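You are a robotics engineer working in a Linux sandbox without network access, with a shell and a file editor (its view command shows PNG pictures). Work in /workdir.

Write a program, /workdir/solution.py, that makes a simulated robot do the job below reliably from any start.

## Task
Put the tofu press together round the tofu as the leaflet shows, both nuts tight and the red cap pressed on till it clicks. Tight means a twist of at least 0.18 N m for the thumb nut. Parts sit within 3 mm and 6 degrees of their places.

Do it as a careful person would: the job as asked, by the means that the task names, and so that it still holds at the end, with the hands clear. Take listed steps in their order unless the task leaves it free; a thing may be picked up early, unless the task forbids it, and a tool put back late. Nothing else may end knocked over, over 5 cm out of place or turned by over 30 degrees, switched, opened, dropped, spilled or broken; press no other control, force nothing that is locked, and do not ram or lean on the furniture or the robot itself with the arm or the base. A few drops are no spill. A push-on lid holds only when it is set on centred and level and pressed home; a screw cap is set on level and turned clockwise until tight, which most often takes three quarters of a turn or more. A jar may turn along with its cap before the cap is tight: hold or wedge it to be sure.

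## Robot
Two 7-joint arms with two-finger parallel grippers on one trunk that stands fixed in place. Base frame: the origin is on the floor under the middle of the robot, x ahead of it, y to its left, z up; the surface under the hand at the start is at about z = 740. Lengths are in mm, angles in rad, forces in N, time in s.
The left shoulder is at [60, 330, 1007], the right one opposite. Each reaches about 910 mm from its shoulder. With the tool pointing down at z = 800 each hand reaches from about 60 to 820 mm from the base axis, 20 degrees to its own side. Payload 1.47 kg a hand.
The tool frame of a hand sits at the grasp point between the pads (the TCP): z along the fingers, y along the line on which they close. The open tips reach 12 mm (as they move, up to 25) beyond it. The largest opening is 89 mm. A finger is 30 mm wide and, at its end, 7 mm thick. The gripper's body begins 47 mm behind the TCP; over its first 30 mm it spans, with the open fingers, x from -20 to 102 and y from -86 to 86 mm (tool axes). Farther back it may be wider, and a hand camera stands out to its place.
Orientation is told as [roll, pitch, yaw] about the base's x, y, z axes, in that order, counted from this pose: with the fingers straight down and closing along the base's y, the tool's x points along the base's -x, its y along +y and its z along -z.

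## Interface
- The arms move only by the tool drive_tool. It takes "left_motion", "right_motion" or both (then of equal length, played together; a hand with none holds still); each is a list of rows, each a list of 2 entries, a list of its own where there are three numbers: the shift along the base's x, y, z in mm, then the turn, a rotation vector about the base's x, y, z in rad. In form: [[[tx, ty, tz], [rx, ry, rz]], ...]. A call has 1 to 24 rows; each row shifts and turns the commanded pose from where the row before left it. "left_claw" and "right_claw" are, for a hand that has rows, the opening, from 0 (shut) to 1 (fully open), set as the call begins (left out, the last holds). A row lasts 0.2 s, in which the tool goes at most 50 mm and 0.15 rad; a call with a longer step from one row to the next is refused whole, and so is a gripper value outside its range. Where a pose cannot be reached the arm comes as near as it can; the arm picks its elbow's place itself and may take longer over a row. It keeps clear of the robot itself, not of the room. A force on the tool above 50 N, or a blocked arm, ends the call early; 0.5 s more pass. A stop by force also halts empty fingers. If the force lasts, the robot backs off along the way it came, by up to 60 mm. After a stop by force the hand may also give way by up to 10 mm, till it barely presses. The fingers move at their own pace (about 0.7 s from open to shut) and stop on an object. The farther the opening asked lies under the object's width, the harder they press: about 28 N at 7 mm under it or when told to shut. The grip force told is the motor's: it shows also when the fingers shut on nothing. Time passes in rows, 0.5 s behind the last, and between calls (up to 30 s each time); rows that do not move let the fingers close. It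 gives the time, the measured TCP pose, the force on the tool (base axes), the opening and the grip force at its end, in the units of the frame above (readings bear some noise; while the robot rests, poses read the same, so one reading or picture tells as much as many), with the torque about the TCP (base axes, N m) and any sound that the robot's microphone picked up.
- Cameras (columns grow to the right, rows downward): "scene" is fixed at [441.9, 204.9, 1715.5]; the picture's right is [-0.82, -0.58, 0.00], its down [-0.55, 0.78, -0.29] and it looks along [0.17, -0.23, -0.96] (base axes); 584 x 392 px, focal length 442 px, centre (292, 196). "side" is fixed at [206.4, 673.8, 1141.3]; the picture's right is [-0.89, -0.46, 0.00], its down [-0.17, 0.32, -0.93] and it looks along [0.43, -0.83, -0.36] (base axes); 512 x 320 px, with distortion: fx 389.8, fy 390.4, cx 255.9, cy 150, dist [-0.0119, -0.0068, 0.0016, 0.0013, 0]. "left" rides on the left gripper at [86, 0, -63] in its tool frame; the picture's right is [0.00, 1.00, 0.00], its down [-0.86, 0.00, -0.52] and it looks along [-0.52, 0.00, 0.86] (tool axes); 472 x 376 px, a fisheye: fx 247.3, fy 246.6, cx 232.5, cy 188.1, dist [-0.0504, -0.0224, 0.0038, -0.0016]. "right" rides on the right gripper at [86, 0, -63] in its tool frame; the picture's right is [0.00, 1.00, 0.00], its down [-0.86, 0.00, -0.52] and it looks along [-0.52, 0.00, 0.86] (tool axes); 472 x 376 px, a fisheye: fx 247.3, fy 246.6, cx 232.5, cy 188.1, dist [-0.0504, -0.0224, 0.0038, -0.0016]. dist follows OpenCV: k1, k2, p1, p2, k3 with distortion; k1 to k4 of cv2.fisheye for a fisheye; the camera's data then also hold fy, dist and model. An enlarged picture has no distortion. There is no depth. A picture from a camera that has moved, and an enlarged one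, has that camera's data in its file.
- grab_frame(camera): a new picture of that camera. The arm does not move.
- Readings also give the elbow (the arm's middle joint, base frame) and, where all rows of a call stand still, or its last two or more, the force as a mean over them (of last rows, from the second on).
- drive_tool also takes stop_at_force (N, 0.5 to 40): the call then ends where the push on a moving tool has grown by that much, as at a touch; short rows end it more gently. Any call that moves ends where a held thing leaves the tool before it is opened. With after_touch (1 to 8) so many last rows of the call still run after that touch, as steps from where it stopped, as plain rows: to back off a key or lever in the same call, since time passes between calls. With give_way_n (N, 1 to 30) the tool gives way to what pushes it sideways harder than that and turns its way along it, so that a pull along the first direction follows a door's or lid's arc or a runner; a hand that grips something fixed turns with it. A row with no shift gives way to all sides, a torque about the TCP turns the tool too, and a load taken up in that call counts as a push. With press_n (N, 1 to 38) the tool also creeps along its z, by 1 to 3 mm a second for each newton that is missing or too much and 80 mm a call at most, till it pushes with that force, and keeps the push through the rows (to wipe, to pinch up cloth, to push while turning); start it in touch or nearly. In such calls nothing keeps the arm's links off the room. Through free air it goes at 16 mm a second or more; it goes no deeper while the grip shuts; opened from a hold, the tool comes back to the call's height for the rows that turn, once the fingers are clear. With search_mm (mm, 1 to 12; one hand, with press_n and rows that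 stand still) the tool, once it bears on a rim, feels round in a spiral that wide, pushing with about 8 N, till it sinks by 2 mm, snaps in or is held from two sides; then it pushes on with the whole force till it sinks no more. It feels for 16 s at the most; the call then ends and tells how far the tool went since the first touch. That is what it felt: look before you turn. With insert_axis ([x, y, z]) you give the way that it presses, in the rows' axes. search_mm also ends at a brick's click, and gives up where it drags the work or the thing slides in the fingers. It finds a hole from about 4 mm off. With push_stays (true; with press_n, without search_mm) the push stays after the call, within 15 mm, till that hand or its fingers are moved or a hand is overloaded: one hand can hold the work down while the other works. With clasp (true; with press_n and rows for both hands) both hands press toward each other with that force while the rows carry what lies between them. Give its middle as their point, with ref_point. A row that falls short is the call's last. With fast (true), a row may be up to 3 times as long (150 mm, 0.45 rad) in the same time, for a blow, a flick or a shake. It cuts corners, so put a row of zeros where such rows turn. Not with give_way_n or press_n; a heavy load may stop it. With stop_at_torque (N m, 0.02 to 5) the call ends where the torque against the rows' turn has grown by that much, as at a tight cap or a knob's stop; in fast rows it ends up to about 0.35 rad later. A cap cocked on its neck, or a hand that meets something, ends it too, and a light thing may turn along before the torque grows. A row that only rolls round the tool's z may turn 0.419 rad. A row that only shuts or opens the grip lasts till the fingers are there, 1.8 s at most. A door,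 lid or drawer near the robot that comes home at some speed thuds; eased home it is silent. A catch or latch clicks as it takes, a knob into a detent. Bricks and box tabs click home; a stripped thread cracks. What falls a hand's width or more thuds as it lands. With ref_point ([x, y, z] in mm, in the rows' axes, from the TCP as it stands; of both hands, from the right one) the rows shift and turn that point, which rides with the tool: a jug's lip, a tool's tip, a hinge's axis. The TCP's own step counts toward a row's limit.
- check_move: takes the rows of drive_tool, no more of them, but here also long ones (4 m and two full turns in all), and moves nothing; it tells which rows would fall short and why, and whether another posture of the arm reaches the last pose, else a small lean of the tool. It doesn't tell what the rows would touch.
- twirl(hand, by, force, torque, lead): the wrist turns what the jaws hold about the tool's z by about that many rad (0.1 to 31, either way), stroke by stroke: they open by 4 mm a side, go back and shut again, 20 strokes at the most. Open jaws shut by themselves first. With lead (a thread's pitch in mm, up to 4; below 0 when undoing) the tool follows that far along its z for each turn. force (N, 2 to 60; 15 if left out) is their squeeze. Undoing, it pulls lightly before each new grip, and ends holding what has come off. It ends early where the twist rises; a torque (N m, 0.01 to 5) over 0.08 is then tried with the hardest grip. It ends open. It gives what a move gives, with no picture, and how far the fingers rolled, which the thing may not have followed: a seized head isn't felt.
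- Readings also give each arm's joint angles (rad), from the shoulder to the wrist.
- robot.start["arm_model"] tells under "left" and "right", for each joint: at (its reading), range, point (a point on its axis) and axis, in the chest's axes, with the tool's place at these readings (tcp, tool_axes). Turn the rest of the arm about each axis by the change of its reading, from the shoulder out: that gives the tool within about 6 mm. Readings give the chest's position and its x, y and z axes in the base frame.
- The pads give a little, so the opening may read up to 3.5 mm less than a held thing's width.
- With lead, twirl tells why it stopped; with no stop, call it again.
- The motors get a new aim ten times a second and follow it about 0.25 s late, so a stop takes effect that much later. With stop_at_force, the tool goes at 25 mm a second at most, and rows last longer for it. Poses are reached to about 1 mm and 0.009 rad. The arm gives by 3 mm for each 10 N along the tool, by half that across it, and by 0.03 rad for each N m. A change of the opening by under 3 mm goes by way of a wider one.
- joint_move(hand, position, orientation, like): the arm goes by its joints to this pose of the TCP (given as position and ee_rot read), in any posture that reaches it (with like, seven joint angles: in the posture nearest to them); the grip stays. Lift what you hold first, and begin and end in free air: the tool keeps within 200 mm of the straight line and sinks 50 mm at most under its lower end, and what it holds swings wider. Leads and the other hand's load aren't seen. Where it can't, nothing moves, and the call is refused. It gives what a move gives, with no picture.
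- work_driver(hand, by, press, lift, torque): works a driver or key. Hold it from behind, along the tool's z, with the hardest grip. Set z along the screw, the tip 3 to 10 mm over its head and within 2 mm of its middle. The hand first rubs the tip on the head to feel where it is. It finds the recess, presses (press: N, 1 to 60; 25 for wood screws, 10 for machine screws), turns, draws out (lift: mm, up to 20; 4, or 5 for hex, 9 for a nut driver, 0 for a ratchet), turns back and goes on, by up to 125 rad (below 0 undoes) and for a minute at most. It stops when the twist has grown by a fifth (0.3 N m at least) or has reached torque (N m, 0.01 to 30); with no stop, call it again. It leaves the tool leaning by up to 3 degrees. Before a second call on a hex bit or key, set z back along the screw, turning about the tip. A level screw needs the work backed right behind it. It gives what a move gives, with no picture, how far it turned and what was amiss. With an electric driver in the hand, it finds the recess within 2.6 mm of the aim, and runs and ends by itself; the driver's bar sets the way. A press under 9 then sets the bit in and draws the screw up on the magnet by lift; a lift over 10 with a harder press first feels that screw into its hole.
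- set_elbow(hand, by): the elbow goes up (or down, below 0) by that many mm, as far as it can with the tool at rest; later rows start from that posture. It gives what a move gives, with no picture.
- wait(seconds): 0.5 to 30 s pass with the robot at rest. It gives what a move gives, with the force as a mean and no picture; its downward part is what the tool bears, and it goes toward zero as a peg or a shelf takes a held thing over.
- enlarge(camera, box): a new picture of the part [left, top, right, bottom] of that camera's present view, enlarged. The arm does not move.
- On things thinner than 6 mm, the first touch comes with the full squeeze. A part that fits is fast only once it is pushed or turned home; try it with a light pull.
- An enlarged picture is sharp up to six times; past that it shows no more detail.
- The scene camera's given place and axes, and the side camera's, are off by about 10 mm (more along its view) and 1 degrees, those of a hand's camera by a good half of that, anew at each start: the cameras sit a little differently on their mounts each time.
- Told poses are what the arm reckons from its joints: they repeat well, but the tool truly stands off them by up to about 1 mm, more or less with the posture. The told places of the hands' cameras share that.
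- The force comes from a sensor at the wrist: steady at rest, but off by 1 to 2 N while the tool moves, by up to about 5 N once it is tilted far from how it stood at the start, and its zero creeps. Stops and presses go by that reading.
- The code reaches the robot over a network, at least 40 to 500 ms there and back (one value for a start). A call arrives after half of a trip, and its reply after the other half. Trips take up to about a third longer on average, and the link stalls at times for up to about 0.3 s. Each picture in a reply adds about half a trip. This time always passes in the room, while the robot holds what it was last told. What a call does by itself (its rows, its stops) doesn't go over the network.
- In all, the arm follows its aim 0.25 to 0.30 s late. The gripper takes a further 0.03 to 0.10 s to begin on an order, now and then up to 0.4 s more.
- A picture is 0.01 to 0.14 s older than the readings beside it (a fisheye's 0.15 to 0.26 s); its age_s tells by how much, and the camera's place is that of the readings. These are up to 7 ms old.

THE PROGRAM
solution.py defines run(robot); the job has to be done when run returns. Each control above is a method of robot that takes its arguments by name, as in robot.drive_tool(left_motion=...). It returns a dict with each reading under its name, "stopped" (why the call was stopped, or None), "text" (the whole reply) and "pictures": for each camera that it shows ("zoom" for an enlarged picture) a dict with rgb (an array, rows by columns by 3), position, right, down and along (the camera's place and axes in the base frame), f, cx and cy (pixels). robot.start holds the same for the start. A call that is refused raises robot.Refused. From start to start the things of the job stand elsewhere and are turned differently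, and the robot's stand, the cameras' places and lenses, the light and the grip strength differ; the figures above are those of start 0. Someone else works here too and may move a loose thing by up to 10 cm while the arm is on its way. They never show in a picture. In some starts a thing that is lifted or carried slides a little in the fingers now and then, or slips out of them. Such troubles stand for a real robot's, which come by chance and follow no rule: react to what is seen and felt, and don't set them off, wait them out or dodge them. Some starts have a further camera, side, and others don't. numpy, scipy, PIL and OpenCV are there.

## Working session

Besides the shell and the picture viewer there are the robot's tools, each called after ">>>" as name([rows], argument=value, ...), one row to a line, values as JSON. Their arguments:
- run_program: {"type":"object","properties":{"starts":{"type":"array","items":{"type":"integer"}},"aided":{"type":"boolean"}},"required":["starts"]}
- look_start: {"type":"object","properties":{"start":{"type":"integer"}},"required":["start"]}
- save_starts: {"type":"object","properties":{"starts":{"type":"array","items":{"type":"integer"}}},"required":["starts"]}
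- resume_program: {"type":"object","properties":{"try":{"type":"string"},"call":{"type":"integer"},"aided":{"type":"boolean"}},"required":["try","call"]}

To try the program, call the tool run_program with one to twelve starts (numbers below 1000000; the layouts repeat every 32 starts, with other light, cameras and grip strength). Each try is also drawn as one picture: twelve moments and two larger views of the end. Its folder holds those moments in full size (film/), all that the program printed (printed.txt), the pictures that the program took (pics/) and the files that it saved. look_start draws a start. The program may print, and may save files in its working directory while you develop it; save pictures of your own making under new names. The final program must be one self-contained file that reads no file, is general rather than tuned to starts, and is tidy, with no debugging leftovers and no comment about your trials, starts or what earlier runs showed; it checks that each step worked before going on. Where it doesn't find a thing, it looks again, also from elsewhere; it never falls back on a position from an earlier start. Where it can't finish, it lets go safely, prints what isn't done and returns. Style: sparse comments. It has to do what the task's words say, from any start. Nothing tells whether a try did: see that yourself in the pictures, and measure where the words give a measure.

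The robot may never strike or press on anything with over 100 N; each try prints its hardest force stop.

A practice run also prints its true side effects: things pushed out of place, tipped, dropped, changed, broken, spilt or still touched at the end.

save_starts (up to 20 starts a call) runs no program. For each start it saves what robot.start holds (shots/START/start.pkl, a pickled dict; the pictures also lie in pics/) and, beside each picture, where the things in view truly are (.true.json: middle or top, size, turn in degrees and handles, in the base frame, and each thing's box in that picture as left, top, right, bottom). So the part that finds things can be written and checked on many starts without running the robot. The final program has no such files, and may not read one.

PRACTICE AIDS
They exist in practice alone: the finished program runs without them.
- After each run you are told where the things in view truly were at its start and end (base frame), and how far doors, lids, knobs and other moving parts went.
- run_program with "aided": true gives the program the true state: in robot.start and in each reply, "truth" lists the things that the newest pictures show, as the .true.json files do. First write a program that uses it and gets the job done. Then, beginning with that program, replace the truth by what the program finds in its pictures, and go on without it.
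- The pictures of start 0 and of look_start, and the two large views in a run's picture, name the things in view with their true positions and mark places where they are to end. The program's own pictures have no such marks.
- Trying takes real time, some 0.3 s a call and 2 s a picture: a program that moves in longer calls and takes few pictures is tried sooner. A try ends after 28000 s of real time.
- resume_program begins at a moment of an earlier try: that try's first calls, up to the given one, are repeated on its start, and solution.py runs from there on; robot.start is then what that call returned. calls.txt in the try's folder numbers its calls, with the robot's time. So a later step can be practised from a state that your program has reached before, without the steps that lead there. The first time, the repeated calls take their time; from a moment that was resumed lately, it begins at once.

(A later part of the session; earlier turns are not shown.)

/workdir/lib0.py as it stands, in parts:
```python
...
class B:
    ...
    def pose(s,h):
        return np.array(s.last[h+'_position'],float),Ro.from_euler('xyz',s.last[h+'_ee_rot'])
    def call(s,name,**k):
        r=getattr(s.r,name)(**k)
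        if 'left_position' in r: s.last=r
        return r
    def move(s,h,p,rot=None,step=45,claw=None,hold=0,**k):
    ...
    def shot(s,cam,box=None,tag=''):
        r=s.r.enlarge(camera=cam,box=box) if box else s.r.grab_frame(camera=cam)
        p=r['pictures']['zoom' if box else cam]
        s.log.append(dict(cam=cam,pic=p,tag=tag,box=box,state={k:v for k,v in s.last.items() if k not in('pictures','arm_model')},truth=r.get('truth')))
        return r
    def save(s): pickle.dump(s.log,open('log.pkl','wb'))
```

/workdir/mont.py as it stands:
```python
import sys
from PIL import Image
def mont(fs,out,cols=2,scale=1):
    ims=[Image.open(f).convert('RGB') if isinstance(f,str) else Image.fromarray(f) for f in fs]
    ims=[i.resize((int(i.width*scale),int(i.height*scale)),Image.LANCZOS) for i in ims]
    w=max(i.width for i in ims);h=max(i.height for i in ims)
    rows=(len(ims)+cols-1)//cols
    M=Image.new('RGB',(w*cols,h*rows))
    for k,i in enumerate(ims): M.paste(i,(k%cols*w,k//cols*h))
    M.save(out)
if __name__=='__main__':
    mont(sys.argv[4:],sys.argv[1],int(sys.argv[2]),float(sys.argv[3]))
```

>>> run_program(starts=[0])

```text
start 0: the program ran to its end; ended at 28 s after 31 calls; force stops 0; side effects: none; picture: runs/003_start0/film.png
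truly, at the start (base frame, mm): press base middle [645.0, -30.0, 807.0], turned -90.0 degrees; drain grid middle [537.0, 242.0, 748.0], turned 60.0 degrees; firm tofu block middle [707.0, 241.0, 762.0], turned -91.0 degrees; tofu mould middle [608.0, -365.0, 769.0], turned 25.0 degrees; press plate middle [678.0, -241.0, 757.0], turned 13.0 degrees; cross bar middle [792.0, 43.0, 748.0], turned 86.0 degrees; thumb nut middle [503.0, 26.0, 749.0], turned -142.0 degrees; thumb nut middle [799.0, -270.0, 749.0], turned -136.0 degrees; spout cap middle [557.0, -185.0, 750.0], turned -173.0 degrees; tofu dish middle [707.0, 241.0, 745.0], turned -88.0 degrees
truly, at the end (base frame, mm): press base middle [645.0, -30.0, 807.0], turned -90.0 degrees; drain grid middle [537.0, 242.0, 748.0], turned 60.0 degrees; firm tofu block middle [707.0, 241.0, 762.0], turned -91.0 degrees; tofu mould middle [608.0, -365.0, 769.0], turned 25.0 degrees; press plate middle [678.0, -241.0, 757.0], turned 13.0 degrees; cross bar middle [792.0, 43.0, 748.0], turned 86.0 degrees; thumb nut middle [503.0, 26.0, 749.0], turned -142.0 degrees; thumb nut middle [799.0, -270.0, 749.0], turned -136.0 degrees; spout cap middle [557.0, -185.0, 750.0], turned -173.0 degrees; leaflet middle [949.0, 17.0, 873.0], turned -86.0 degrees; tofu dish middle [707.0, 241.0, 745.0], turned -88.0 degrees
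.419, 1.367, -2.756]
left to [603.2 -73.  960. ] got [604.0, -72.0, 959.5] [-0.002, -0.004, 0.798] F [-0.4, 0.0, 0.4] w 88.9 0.1 None 11.7
[0.935, 0.913, -0.691, 0.84, 0.527, 1.524, -1.902]
left to [645. -70. 940.] got [632.9, -68.0, 943.7] [0.002, 0.004, 1.38] F [0.2, 0.0, -0.3] w 88.9 0.0 None 14.2
[0.719, 1.154, -0.648, 0.37, 0.593, 1.686, -1.262]
left to [645. -30. 960.] got [643.9, -30.9, 960.1] [0.0, 0.3, 1.567] F [0.8, -1.3, 0.1] w 88.9 0.1 None 16.5
[0.85, 0.777, -0.665, 1.121, 0.757, 1.319, -1.391]
left to [689.2 -70.5 960. ] got [669.4, -51.9, 959.9] [0.026, 0.131, 2.046] F [0.3, 0.2, -0.1] w 88.9 0.0 None 19.2
[0.641, 1.147, -0.66, 0.36, 0.702, 1.616, -0.668]
left to [685.  -31.7 940. ] got [672.2, -45.2, 953.5] [0.035, 0.096, 2.374] F [0.4, 0.0, 0.7] w 88.9 0.1 None 21.4
[0.653, 1.15, -0.688, 0.377, 0.689, 1.613, -0.349]
left to [ 642.2  -69.9 1000. ] got [667.8, -46.6, 957.2] [0.031, 0.092, 2.304] F [-0.1, -0.5, 0.1] w 88.9 0.1 None 23.6
[0.639, 1.075, -0.426, 0.471, 0.436, 1.557, -0.389]
left to [664.1 -24.1 960. ] got [665.6, -39.9, 957.2] [0.082, 0.175, 1.782] F [0.5, -0.5, -0.2] w 88.9 0.0 None 26.2
[0.529, 1.134, -0.279, 0.34, 0.442, 1.637, -0.915]
taken ['stopped', 'text', 'taken', 'pictures']
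1.31 times; it has an f, cx and cy of its own ['stopped', 'text', '1.31 times; it has an f, cx and cy of its own', 'pictures'] {'position': array([ 686.2, -110.5, 1034.7]), 'right': array([-0.9776, -0.1942,  0.0813]), 'down': array([-0.153 ,  0.9208,  0.3587]), 'along': array([-0.1446,  0.3382, -0.9299]), 'f': 323.1, 'cx': 227.6, 'cy': 236.0, 'age_s': 0.206}
2.48 times; it has an f, cx and cy of its own {'position': array([ 686.2, -110.7, 1034.3]), 'right': array([-0.9775, -0.1941,  0.0823]), 'down': array([-0.1526,  0.9206,  0.3596]), 'along': array([-0.1455,  0.339 , -0.9295]), 'f': 613.0, 'cx': -177.1, 'cy': -121.1, 'age_s': 0.21}
0.44 times; it has an f, cx and cy of its own {'position': array([ 686.4, -110.6, 1034.2]), 'right': array([-0.9775, -0.1944,  0.082 ]), 'down': array([-0.153 ,  0.9206,  0.3595]), 'along': array([-0.1454,  0.339 , -0.9295]), 'f': 110.0, 'cx': 235.8, 'cy': 235.8, 'age_s': 0.201}
{'stopped': None, 'text': 'left hand would fall short: row 1, 2 (row 1: the arm is stretched; short by 315.0 mm and 0.0 rad; no clear posture reaches the last pose from here)', 'left hand would fall short': 'row 1, 2 (row 1: the arm is stretched; short by 315.0 mm and 0.0 rad; no clear posture reaches the last pose from here)', 'pictures': {}}
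```

```bash
cd /workdir; head -32 runs/003_start0/printed.txt | cut -c1-400; ls runs/003_start0 runs/003_start0/pics | tr '\n' ' '; cat runs/003_start0/calls.txt | head -5 | cut -c1-300; python3 - <<'E'
import pickle
from mont import mont
L=pickle.load(open('runs/003_start0/log.pkl','rb'))
mont([l['pic']['rgb'] for l in L[:10]]+[L[-1]['pic']['rgb']],'t/a.png',4)
E
```

```text
right to [ 400 -450 1050] got [400.2, -449.4, 1050.6] [0.001, -0.005, 0.0] F [-0.5, 0.2, 0.2] w 88.9 0.0 None 2.2
time_s: 2.2
left_position: [421.5, 190.4, 1053.6]
left_ee_rot: [0.0, 0.0, 0.002]
left_wrist_force: [0.0, -0.4, 0.2]
left_moment: [0.05, 0.0, 0.0]
left_width: 88.9
left_grasp_force: 0.0
left_joint angles: [1.182, -0.414, -0.67, 2.1, -0.257, 1.381, -2.536]
left_elbow: [60.0, 416.0, 1291.9]
right_position: [400.2, -449.4, 1050.6]
right_ee_rot: [0.001, -0.005, 0.0]
right_wrist_force: [-0.5, 0.2, 0.2]
right_moment: [0.0, -0.08, -0.01]
right_width: 88.9
right_grasp_force: 0.0
right_joint angles: [-1.988, 1.012, 2.217, 2.129, -0.756, 1.719, -2.742]
right_elbow: [4.9, -559.1, 1189.1]
right joints allow a turn about the tool's z of: [6.283, -0.873]
chest position: [-0.1, 0.0, 1006.9]
chest axes: [[1.0, -0.0001, 0.0001], [0.0001, 1.0, -0.0001], [-0.0001, 0.0001, 1.0]] ['stopped', 'text', 'time_s', 'left_position', 'left_ee_rot', 'left_wrist_force', 'left_moment', 'left_width', 'left_grasp_force', 'left_joint angles', 'left_elbow', 'right_position', 'right_ee_rot', 'right_wrist_force', 'right_moment', 'right_width', 'right_grasp_force', 'right_joint angles', 'right_elbow', "righ
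left to [ 555.  -30. 1000.] got [554.5, -29.5, 1001.0] [0.0, 0.0, 0.0] F [0.6, 0.2, 0.1] w 88.9 0.1 None 5.0
[1.08, 0.574, -0.668, 1.272, 0.347, 1.41, -2.704]
left to [615. -30. 930.] got [615.3, -31.4, 929.9] [0.0, 0.0, 0.0] F [0.1, -0.1, 0.4] w 88.9 0.0 None 8.0
[0.902, 0.81, -0.583, 1.075, 0.419, 1.367, -2.756]
left to [603.2 -73.  960. ] got [604.0, -72.0, 959.5] [-0.002, -0.004, 0.798] F [-0.4, 0.0, 0.4] w 88.9 0.1 None 11.7
[0.935, 0.913, -0.691, 0.84, 0.527, 1.524, -1.902]
left to [645. -70. 940.] got [632.9, -68.0, 943.7] [0.002, 0.004, 1.38] F [0.2, 0.0, -0.3] w 88.9 0.0 None 14.2
[0.719, 1.154, -0.648, 0.37, 0.593, 1.686, -1.262]
left to [645. -30. 960.] got [643.9, -30.9, 960.1] [0.0, 0.3, 1.567] F [0.8, -1.3, 0.1] w 88.9 0.1 None 16.5
[0.85, 0.777, -0.665, 1.121, 0.757, 1.319, -1.391]
left to [689.2 -70.5 960. ] got [669.4, -51.9, 959.9] [0.026, 0.131, 2.046] F [0.3, 0.2, -0.1] w 88.9 0.0 None 19.2
runs/003_start0: calls.txt film film.png log.pkl pics printed.txt solution.py  runs/003_start0/pics: 000_left.json 000_left.png 000_right.json 000_right.png 000_scene.json 000_scene.png 000_side.json 000_side.png 004_left.json 004_left.png 005_zoom.json 005_zoom.png 007_left.json 007_left.png 008_zoom.json 008_zoom.png 011_left.json 011_left.png 012_zoom.json 012_zoom.png 014_left.json 014_left.png 015_zoom.json 015_zoom.png 017_left.json 017_left.png 019_zoom.json 019_zoom.png 021_left.json 021_left.png 022_zoom.json 022_zoom.png 024_left.json 024_left.png 025_zoom.json 025_zoom.png 028_left.json 028_left.png 029_zoom.json 029_zoom.png 031_left.json 031_left.png 032_zoom.json 032_zoom.png 033_zoom.json 033_zoom.png 035_zoom.json 035_zoom.png 1 2.2 s drive_tool
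2 5.0 s drive_tool
3 5.3 s grab_frame
4 5.7 s enlarge
5 8.0 s drive_tool
```

View /workdir/t/a.png

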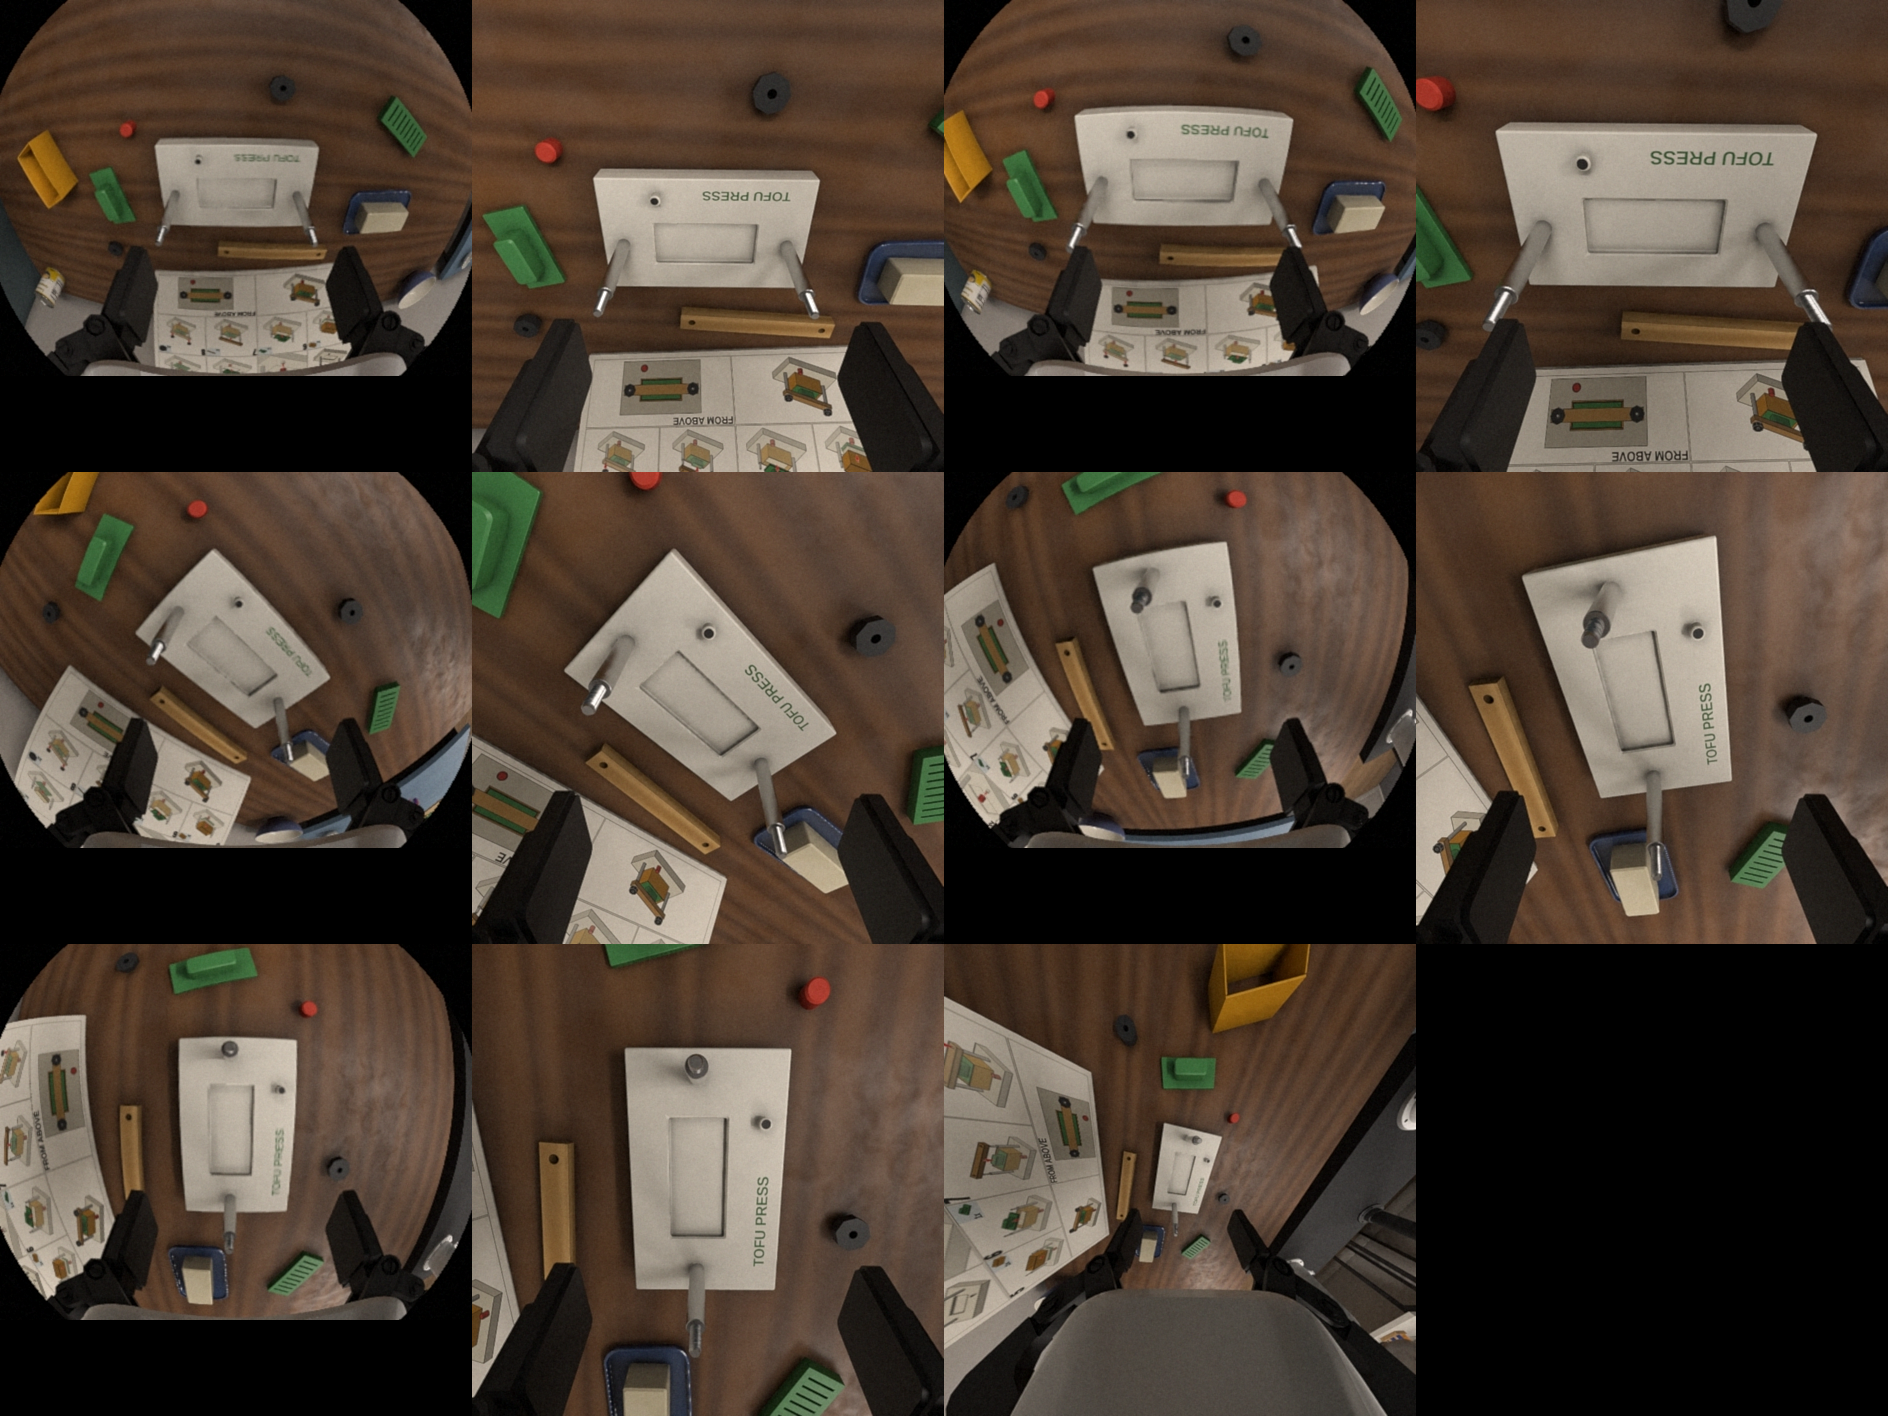

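View /workdir/runs/003_start0/film.png

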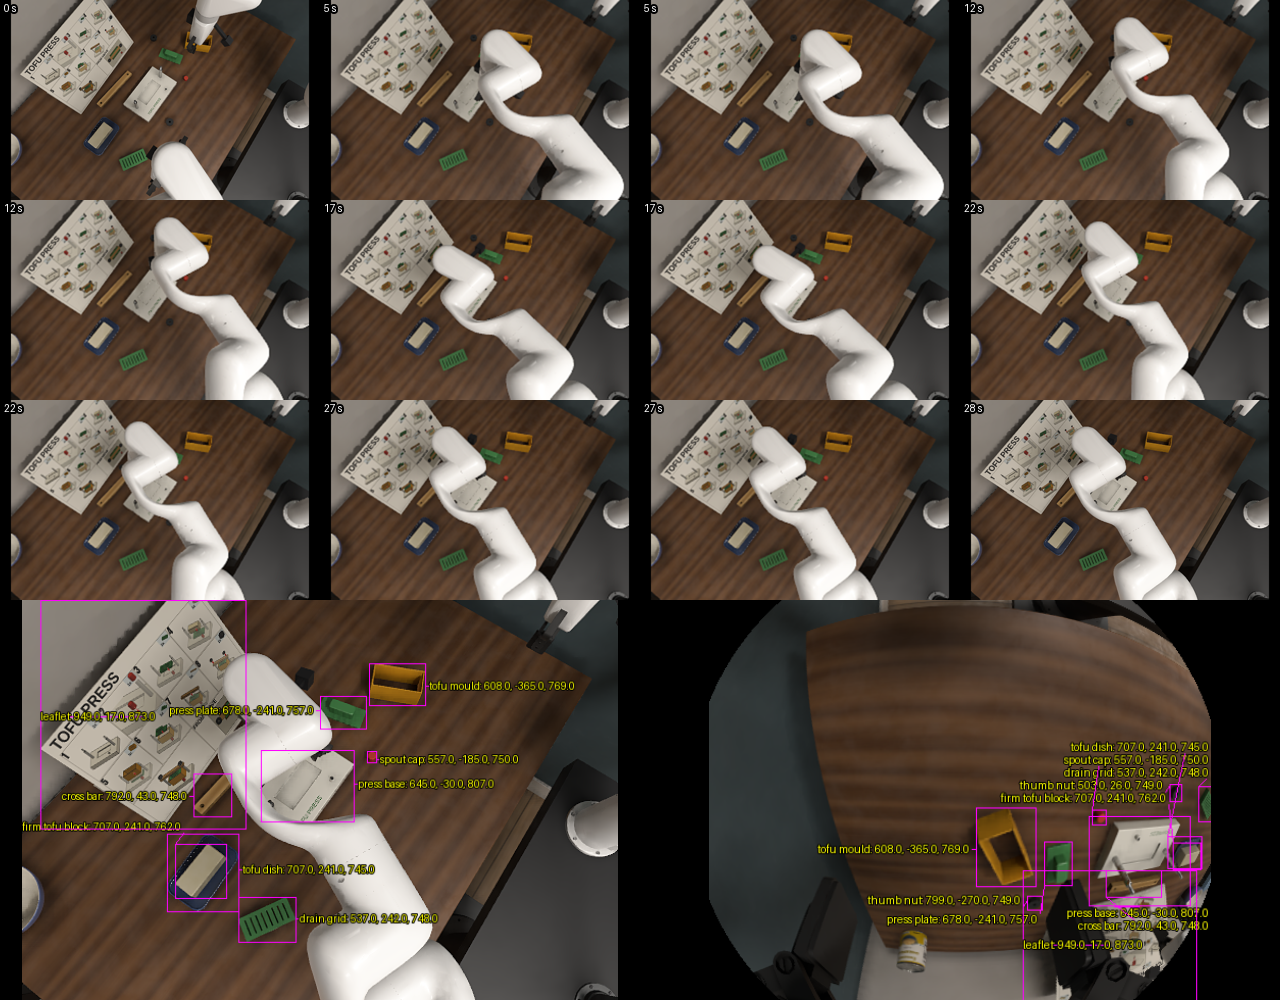

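```bash
cd /workdir; cat lib0.py > solution.py; cat >> solution.py <<'E'
def run(robot):
    b=B(robot)
    b.move('right',[400,-350,1000],-0.3)
    # gripper shape
    for yaw,cl in ((0.48,1),(0.48,0.55),(0.48,0.2),(2.05,0.55)):
        b.move('left',[420,270,900],yaw,claw=cl,hold=5)
        b.shot('side',[106,0,406,240],'grip')
    b.move('left',[420,270,900],2.05,claw=0,hold=5); b.shot('left',None,'fing')
    b.move('left',[420,270,900],2.05,claw=0.55,hold=5); b.shot('left',None,'fing')
    b.move('left',[500,150,930],1.0,claw=1)
    for i in range(2):
        r=b.call('wait',seconds=0.5);print(r['left_position'],r['left_ee_rot'])
    for i in range(3): b.move('left',[500,150,930],1.0)
    for d in ([.3,0,0],)*4+([0,.3,0],)*4+([-.3,0,0],)*4+([0,0,.3],)*3:
        r=b.call('drive_tool',left_motion=[[d,[0,0,0]]]);print(d,r['left_position'],r['left_ee_rot'])
    # views of base
    c=np.array([645,-30,770.])
    for p,yaw,tilt in (([600,-30,930],0,0),([600,0,930],0.8,0),([640,20,930],1.57,0),([600,30,930],2.4,0),([600,0,930],3.14,0.2),([580,-30,930],3.14,0.6),([590,0,930],4,0.2),([630,-20,930],4.7,0.2)):
        rot=Ro.from_euler('z',yaw)*Ro.from_euler('y',tilt)
        b.move('left',p,rot,hold=2)
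        b.shot('left',[96,50,376,300],'base')
    b.shot('scene',[0,0,250,230],'leaf'); print(b.log[-1]['truth'])
    # post
    b.move('left',[655,58,930],3.14,claw=0.6)
    b.move('left',[655,58,835],3.14,stop_at_force=5)
    b.move('left',[655,58,835],3.14,claw=0,hold=6)
    for i in range(4): 
        b.move('left',[655,58+3*(i+1),835],3.14,hold=3)
    r=b.shot('scene');print([t for t in r['truth'] if t['name'] in('press base','leaflet')])
    if abs(b.last['left_wrist_force'][1])<15:
        b.move('left',[655,128,835],3.14,step=5,hold=3)
    b.move('left',b.pose('left')[0],3.14,claw=0.6,hold=6)
    b.move('left',[650,100,950],3.14)
    b.save()
E
```

```text
(no output)
```

>>> run_program(starts=[0], aided=true)

```text
start 0: the program ran to its end; ended at 90 s after 62 calls; force stops 0; side effects: none; picture: runs/004_start0/film.png
truly, at the start (base frame, mm): press base middle [645.0, -30.0, 807.0], turned -90.0 degrees; drain grid middle [537.0, 242.0, 748.0], turned 60.0 degrees; firm tofu block middle [707.0, 241.0, 762.0], turned -91.0 degrees; tofu mould middle [608.0, -365.0, 769.0], turned 25.0 degrees; press plate middle [678.0, -241.0, 757.0], turned 13.0 degrees; cross bar middle [792.0, 43.0, 748.0], turned 86.0 degrees; thumb nut middle [503.0, 26.0, 749.0], turned -142.0 degrees; thumb nut middle [799.0, -270.0, 749.0], turned -136.0 degrees; spout cap middle [557.0, -185.0, 750.0], turned -173.0 degrees; tofu dish middle [707.0, 241.0, 745.0], turned -88.0 degrees
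truly, at the end (base frame, mm): press base middle [648.0, 39.0, 807.0], turned -88.0 degrees; drain grid middle [537.0, 242.0, 748.0], turned 60.0 degrees; firm tofu block middle [707.0, 241.0, 762.0], turned -91.0 degrees; tofu mould middle [608.0, -365.0, 769.0], turned 25.0 degrees; press plate middle [678.0, -241.0, 757.0], turned 13.0 degrees; cross bar middle [792.0, 43.0, 748.0], turned 86.0 degrees; thumb nut middle [503.0, 26.0, 749.0], turned -142.0 degrees; thumb nut middle [799.0, -270.0, 749.0], turned -136.0 degrees; spout cap middle [557.0, -185.0, 750.0], turned -173.0 degrees; tofu dish middle [707.0, 241.0, 745.0], turned -88.0 degrees; leaflet middle [949.0, 17.0, 873.0], turned -86.0 degrees
mould', 'centre': [608.0, -365.0, 769.0], 'size': [117.0, 58.0, 58.0], 'yaw': 25.0, 'tilt': 0, 'foot_top_z': [740.0, 798.0]}, {'name': 'press plate', 'centre': [678.0, -241.0, 757.0], 'size': [108.0, 49.0, 34.0], 'yaw': 13.0, 'tilt': 0, 'foot_top_z': [740.0, 774.0]}, {'name': 'cross bar', 'centre': [792.0, 43.0, 748.0], 'size': [206.0, 26.0, 16.0], 'yaw': 86.0, 'tilt': 0, 'foot_top_z': [740.0, 756.0]}, {'name': 'thumb nut', 'centre': [503.0, 26.0, 749.0], 'size': [34.0, 34.0, 18.0], 'yaw': -142.0, 'tilt': 0, 'foot_top_z': [740.0, 758.0]}, {'name': 'thumb nut', 'centre': [799.0, -270.0, 749.0], 'size': [34.0, 34.0, 18.0], 'yaw': -136.0, 'tilt': 0, 'foot_top_z': [740.0, 758.0]}, {'name': 'spout cap', 'centre': [557.0, -185.0, 750.0], 'size': [20.0, 20.0, 20.0], 'yaw': -173.0, 'tilt': 0, 'foot_top_z': [740.0, 760.0]}, {'name': 'tofu dish', 'centre': [707.0, 241.0, 745.0], 'size': [150.0, 95.0, 10.0], 'yaw': -88.0, 'tilt': 0, 'foot_top_z': [740.0, 750.0]}, {'name': 'leaflet', 'centre': [949.0, 17.0, 873.0], 'size': [420.0, 193.0, 265.0], 'yaw': -86.0, 'tilt': 0, 'foot_top_z':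 [740.0, 1005.0]}]
left to [655  58 930] got [654.9, 57.8, 930.9] [-0.001, -0.003, 3.141] F [0.3, -0.6, -0.3] w 52.6 0.0 None 68.0
left to [655  58 835] got [655.0, 58.7, 833.7] [-0.003, -0.005, -3.14] F [-0.1, -0.2, 0.0] w 52.6 0.0 None 72.7
left to [655  58 835] got [655.4, 58.1, 834.7] [0.004, 0.002, 3.138] F [2.4, 0.6, -0.1] w 14.0 28.0 None 74.9
left to [655  61 835] got [654.8, 58.3, 834.8] [0.004, 0.0, 3.136] F [3.0, -2.0, 0.4] w 14.0 28.0 None 76.5
left to [655  64 835] got [653.5, 60.6, 834.8] [-0.002, 0.001, 3.14] F [0.5, -4.7, 0.2] w 14.0 28.0 None 78.1
left to [655  67 835] got [654.3, 67.2, 834.7] [0.0, 0.0, 3.138] F [-1.7, -4.7, 0.2] w 14.0 27.6 None 79.7
left to [655  70 835] got [655.0, 70.8, 834.9] [-0.002, -0.002, 3.138] F [-1.0, -3.8, -1.7] w 14.0 28.0 None 81.4
[{'name': 'press base', 'centre': [645.0, -17.0, 807.0], 'size': [220.0, 135.0, 135.0], 'yaw': -90.0, 'tilt': 0, 'foot_top_z': [740.0, 875.0]}, {'name': 'leaflet', 'centre': [949.0, 17.0, 873.0], 'size': [420.0, 193.0, 265.0], 'yaw': -86.0, 'tilt': 0, 'foot_top_z': [740.0, 1005.0]}]
left to [655 128 835] got [655.7, 127.3, 835.2] [0.005, -0.002, 3.142] F [0.2, -4.7, 0.1] w 14.0 27.7 None 85.6
left to [655.7 127.3 835.2] got [657.3, 133.1, 836.0] [0.0, 0.006, -3.133] F [0.3, 0.2, -0.1] w 53.4 0.0 None 88.3
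left to [650 100 950] got [649.9, 100.2, 950.7] [-0.009, 0.0, 3.141] F [0.3, -0.5, 0.0] w 53.4 0.1 None 89.8
```

```bash
cd /workdir; sed -n 8,37p runs/004_start0/printed.txt | cut -c1-100; python3 - <<'E'
import pickle
from mont import mont
L=pickle.load(open('runs/004_start0/log.pkl','rb'))
import numpy as np
g=lambda a:(255*(a/255.)**0.6).astype(np.uint8)
mont([g(l['pic']['rgb']) for l in L[:6]],'t/a.png',3,1.2)
E
```

```text
left to [500 150 930] got [500.0, 149.3, 929.5] [0.002, 0.0, 0.991] F [0.5, 0.0, 0.3] w 88.9 0.1 Non
[500.4, 149.6, 929.5] [0.0, 0.002, 0.995]
[500.4, 149.6, 929.5] [0.0, 0.002, 0.995]
left to [500 150 930] got [499.6, 150.7, 930.5] [0.0, 0.002, 1.004] F [0.3, -0.5, 0.2] w 88.9 0.0 No
left to [500 150 930] got [499.9, 149.5, 928.9] [-0.003, -0.005, 0.995] F [0.4, -0.6, -0.1] w 88.9 0
left to [500 150 930] got [500.3, 149.7, 930.6] [0.0, 0.002, 1.004] F [-0.3, 0.3, -0.2] w 88.9 0.1 N
[0.3, 0, 0] [500.7, 150.4, 931.1] [0.0, 0.002, 1.004]
[0.3, 0, 0] [500.6, 150.1, 931.1] [0.0, 0.002, 1.004]
[0.3, 0, 0] [500.6, 150.1, 931.1] [0.0, 0.002, 1.004]
[0.3, 0, 0] [502.1, 150.0, 930.8] [0.0, 0.002, 1.004]
[0, 0.3, 0] [501.6, 150.8, 930.8] [0.0, 0.002, 1.004]
[0, 0.3, 0] [501.6, 150.7, 930.8] [0.0, 0.002, 1.004]
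[0, 0.3, 0] [501.6, 150.7, 930.8] [0.0, 0.002, 1.004]
[0, 0.3, 0] [501.6, 150.7, 930.8] [0.0, 0.002, 1.004]
[-0.3, 0, 0] [500.9, 151.6, 930.8] [0.0, 0.002, 1.004]
[-0.3, 0, 0] [500.9, 151.5, 930.8] [0.0, 0.002, 1.004]
[-0.3, 0, 0] [500.9, 151.5, 930.8] [0.0, 0.002, 1.004]
[-0.3, 0, 0] [500.1, 150.8, 930.8] [0.0, 0.002, 1.004]
[0, 0, 0.3] [500.3, 151.2, 930.8] [0.0, 0.002, 1.004]
[0, 0, 0.3] [500.3, 151.2, 930.8] [0.0, 0.002, 1.004]
[0, 0, 0.3] [500.2, 151.2, 931.9] [0.0, 0.002, 1.004]
left to [600 -30 930] got [600.4, -29.4, 930.1] [-0.002, 0.0, -0.003] F [0.3, -0.1, 0.1] w 88.9 0.1 
left to [600   0 930] got [599.7, -0.1, 930.3] [0.0, 0.004, 0.801] F [0.2, -0.2, 0.0] w 88.9 0.0 Non
left to [640  20 930] got [639.5, 19.9, 930.1] [0.005, -0.003, 1.569] F [0.2, -0.6, 0.3] w 88.9 0.1 
left to [600  30 930] got [600.2, 30.4, 930.4] [0.002, 0.0, 2.401] F [0.2, 0.1, 0.4] w 88.9 0.1 None
left to [600   0 930] got [600.5, 0.5, 929.5] [-0.005, 0.199, 3.138] F [0.5, 0.4, -0.2] w 88.9 0.1 N
left to [580 -30 930] got [579.7, -30.1, 929.7] [0.007, 0.602, -3.14] F [0.6, 1.7, 0.3] w 88.9 0.1 N
left to [590   0 930] got [590.3, -0.8, 930.1] [-0.007, 0.201, -2.286] F [-0.1, 0.7, 0.0] w 88.9 0.1
left to [630 -20 930] got [629.6, -19.7, 929.6] [0.005, 0.201, -1.583] F [0.3, 0.0, 0.3] w 88.9 0.0 
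[{'name': 'press base', 'centre': [645.0, -30.0, 807.0], 'size': [220.0, 135.0, 135.0], 'yaw': -90.0
```

View /workdir/t/a.png

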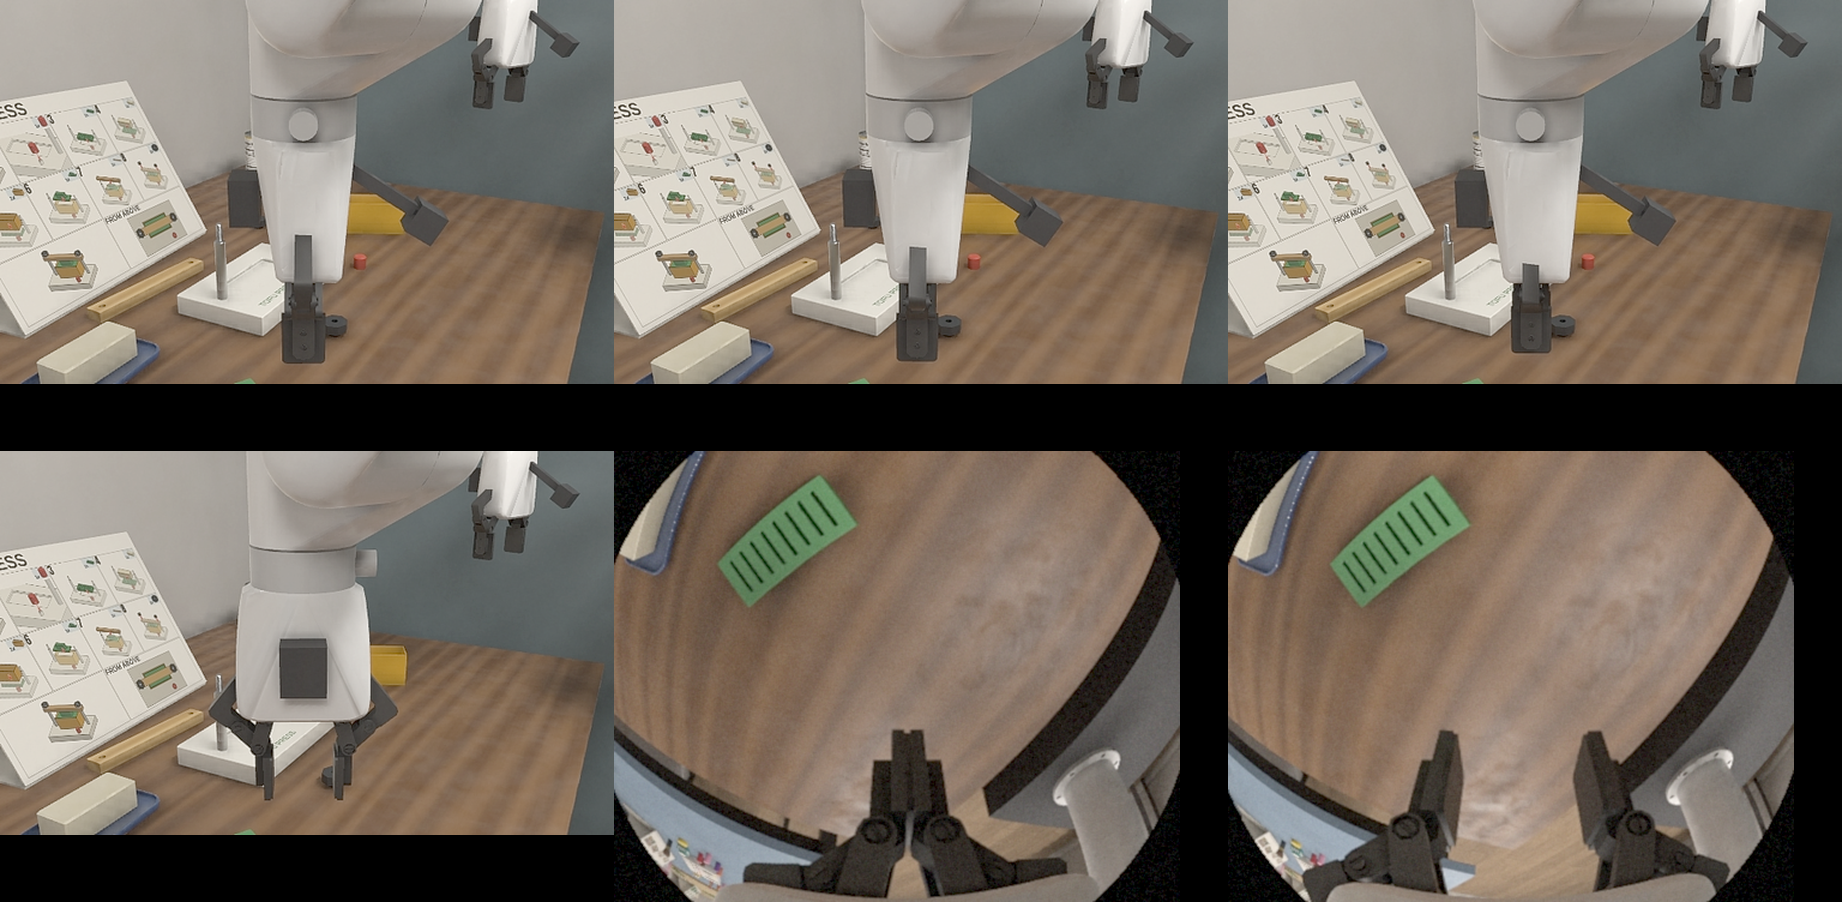

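```bash
cd /workdir; cat lib0.py > solution.py; cat >> solution.py <<'E'
def box_for(pic,P,m=6):
    A=np.array([pic['right'],pic['down'],pic['along']]);q=(P-pic['position'])@A.T
    r=np.hypot(q[:,0],q[:,1]);th=np.arctan2(r,q[:,2]);k=pic['dist']
    td=th*(1+k[0]*th**2+k[1]*th**4+k[2]*th**6+k[3]*th**8)
    u=q[:,:2]/r[:,None]*td[:,None]*pic['f']+[pic['cx'],pic['cy']]
    lo=np.clip(u.min(0)-m,0,None);hi=np.minimum(u.max(0)+m,[472,376])
    return [int(v) for v in (*lo,*hi)]
def run(robot):
    b=B(robot);t0=time.time()
    T={}
    for t in robot.start['truth']: T.setdefault(t['name'],t)
    def see(h,name,z,views):
        t=T[name];c=np.array(t['centre']);s=np.array(t['size'])/2
        P=Ro.from_euler('z',t['yaw'],degrees=True).apply(np.array([[i,j,k] for i in(-1,1) for j in(-1,1) for k in(-1,1)])*s)+c
        for yaw,tilt,back in views:
            rot=Ro.from_euler('z',yaw)*Ro.from_euler('y',tilt)
            p=c+rot.apply([back,0,z-c[2]])
            b.move(h,p,rot,hold=3)
            r=robot.grab_frame(camera=h)
            b.shot(h,box_for(r['pictures'][h],P),name)
    b.move('right',[300,-520,1020],-1.2)
    see('left','drain grid',850,((0.5,0,0),(1.5,0,0),(2.6,0.3,0),(4,0,0),(5.2,0,20)))
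    see('left','firm tofu block',870,((4.7,0,0),(3.7,0.2,0),(2.6,0.3,0),(1.5,0,0),(0.5,0,20)))
    b.move('left',[690,150,930],1.0)
    see('left','cross bar',930,((2.0,0.6,0),(2.6,0.7,0),(3.1,0.6,0),(3.5,0.7,0)))  if False else None
    b.move('left',[480,60,930],1.0)
    see('left','thumb nut',830,((0.3,0,0),(1.5,0,0),(3,0,0),(4.5,0,0)))
    b.move('left',[480,60,930],4.0)
    b.move('left',[400,300,1000],2.5)
    b.move('left',[300,520,1020],1.2)
    b.shot('scene',None,'park');b.shot('side',None,'park')
    b.move('right',[560,-350,950],-0.8)
    see('right','tofu mould',890,((-0.6,0,0),(-1.6,0,0),(-2.7,0.3,0),(-4,0,0),(-5.2,0,20)))
    see('right','press plate',870,((-5.2,0,0),(-4,0.2,0),(-3,0.3,0),(-1.7,0,0),(-0.4,0,20)))
    see('right','spout cap',840,((-0.3,0,0),(-1.5,0,0),(-3.2,0,0),(-4.7,0,0)))
    b.move('right',[600,-150,940],-4.0)
    for p,yaw,tilt in (([700,0,940],-3.6,0.5),([710,20,940],-3.14,0.5),([700,-20,940],-2.4,0.4),([690,-30,940],-1.6,0.2),([680,-20,930],-0.4,0)):
        b.move('right',p,Ro.from_euler('z',yaw)*Ro.from_euler('y',tilt),hold=3)
        t=T['cross bar'];c=np.array(t['centre']);s=np.array(t['size'])/2
        P=Ro.from_euler('z',t['yaw'],degrees=True).apply(np.array([[i,j,k] for i in(-1,1) for j in(-1,1) for k in(-1,1)])*s)+c
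        r=robot.grab_frame(camera='right');b.shot('right',box_for(r['pictures']['right'],P),'cross bar')
    for p,yaw,tilt in (([600,-30,930],0,0),([600,-50,990],-0.8,0),([640,-70,930],-1.57,0),([600,-70,990],-2.4,0.3),([640,-30,930],-3.14,0.2),([580,-30,930],-3.14,0.6),([610,-30,930],-4,0.2),([630,-40,930],-4.7,0.2)):
        b.move('right',p,Ro.from_euler('z',yaw)*Ro.from_euler('y',tilt),hold=3)
        b.shot('right',[96,50,376,300],'base')
    b.save();print('real',time.time()-t0)
    print(' '*1500)
E
```

```text
(no output)
```

>>> run_program(starts=[0], aided=true)

```text
start 0: the program ran to its end; ended at 167 s after 125 calls; force stops 0; side effects: none; picture: runs/005_start0/film.png
truly, at the start (base frame, mm): press base middle [645.0, -30.0, 807.0], turned -90.0 degrees; drain grid middle [537.0, 242.0, 748.0], turned 60.0 degrees; firm tofu block middle [707.0, 241.0, 762.0], turned -91.0 degrees; tofu mould middle [608.0, -365.0, 769.0], turned 25.0 degrees; press plate middle [678.0, -241.0, 757.0], turned 13.0 degrees; cross bar middle [792.0, 43.0, 748.0], turned 86.0 degrees; thumb nut middle [503.0, 26.0, 749.0], turned -142.0 degrees; thumb nut middle [799.0, -270.0, 749.0], turned -136.0 degrees; spout cap middle [557.0, -185.0, 750.0], turned -173.0 degrees; tofu dish middle [707.0, 241.0, 745.0], turned -88.0 degrees
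truly, at the end (base frame, mm): press base middle [645.0, -30.0, 807.0], turned -90.0 degrees; drain grid middle [537.0, 242.0, 748.0], turned 60.0 degrees; firm tofu block middle [707.0, 241.0, 762.0], turned -91.0 degrees; tofu mould middle [608.0, -365.0, 769.0], turned 25.0 degrees; press plate middle [678.0, -241.0, 757.0], turned 13.0 degrees; cross bar middle [792.0, 43.0, 748.0], turned 86.0 degrees; thumb nut middle [503.0, 26.0, 749.0], turned -142.0 degrees; thumb nut middle [799.0, -270.0, 749.0], turned -136.0 degrees; spout cap middle [557.0, -185.0, 750.0], turned -173.0 degrees; leaflet middle [949.0, 17.0, 873.0], turned -86.0 degrees; tofu dish middle [707.0, 241.0, 745.0], turned -88.0 degrees
, 929.9] [0.004, 0.002, -0.402] F [-0.1, 0.1, -0.1] w 88.9 0.0 None 143.0
right to [600 -30 930] got [600.2, -30.1, 929.6] [-0.002, -0.004, -0.004] F [-0.1, 0.3, 0.0] w 88.9 0.0 None 145.8
right to [600 -50 990] got [600.0, -49.9, 990.0] [0.002, 0.002, -0.796] F [0.2, -0.1, 0.2] w 88.9 0.0 None 148.8
right to [640 -70 930] got [640.3, -70.0, 930.5] [0.0, 0.005, -1.571] F [0.0, 0.5, -0.1] w 88.9 0.1 None 151.8
right to [600 -70 990] got [600.4, -70.0, 989.0] [0.0, 0.293, -2.401] F [0.2, 0.1, -0.2] w 88.9 0.0 None 154.9
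right to [640 -30 930] got [639.6, -30.2, 930.5] [-0.003, 0.203, -3.138] F [0.5, 0.1, -0.3] w 88.9 0.0 None 157.9
right to [580 -30 930] got [579.8, -29.7, 930.4] [0.002, 0.595, -3.14] F [1.1, 0.1, -0.7] w 88.9 0.0 None 160.3
right to [610 -30 930] got [609.3, -29.5, 929.9] [0.002, 0.204, 2.288] F [0.5, 0.2, -0.2] w 88.9 0.0 None 163.6
right to [630 -40 930] got [630.7, -40.9, 929.8] [-0.002, 0.199, 1.581] F [0.5, 0.8, -0.1] w 88.9 0.0 None 166.6
real 207.95629048347473
```

```bash
cd /workdir; python3 - <<'E'
import pickle
from mont import mont
L=pickle.load(open('runs/005_start0/log.pkl','rb'))
print([(i,l['tag']) for i,l in enumerate(L)])
mont([L[i]['pic']['rgb'] for i in (0,4,5,8,10,12,16,19,21,24,26,28,31,33,14)],'t/a.png',5,0.75)
E
```

```text
[(0, 'drain grid'), (1, 'drain grid'), (2, 'drain grid'), (3, 'drain grid'), (4, 'drain grid'), (5, 'firm tofu block'), (6, 'firm tofu block'), (7, 'firm tofu block'), (8, 'firm tofu block'), (9, 'firm tofu block'), (10, 'thumb nut'), (11, 'thumb nut'), (12, 'thumb nut'), (13, 'thumb nut'), (14, 'park'), (15, 'park'), (16, 'tofu mould'), (17, 'tofu mould'), (18, 'tofu mould'), (19, 'tofu mould'), (20, 'tofu mould'), (21, 'press plate'), (22, 'press plate'), (23, 'press plate'), (24, 'press plate'), (25, 'press plate'), (26, 'spout cap'), (27, 'spout cap'), (28, 'spout cap'), (29, 'spout cap'), (30, 'cross bar'), (31, 'cross bar'), (32, 'cross bar'), (33, 'cross bar'), (34, 'cross bar'), (35, 'base'), (36, 'base'), (37, 'base'), (38, 'base'), (39, 'base'), (40, 'base'), (41, 'base'), (42, 'base')]
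```

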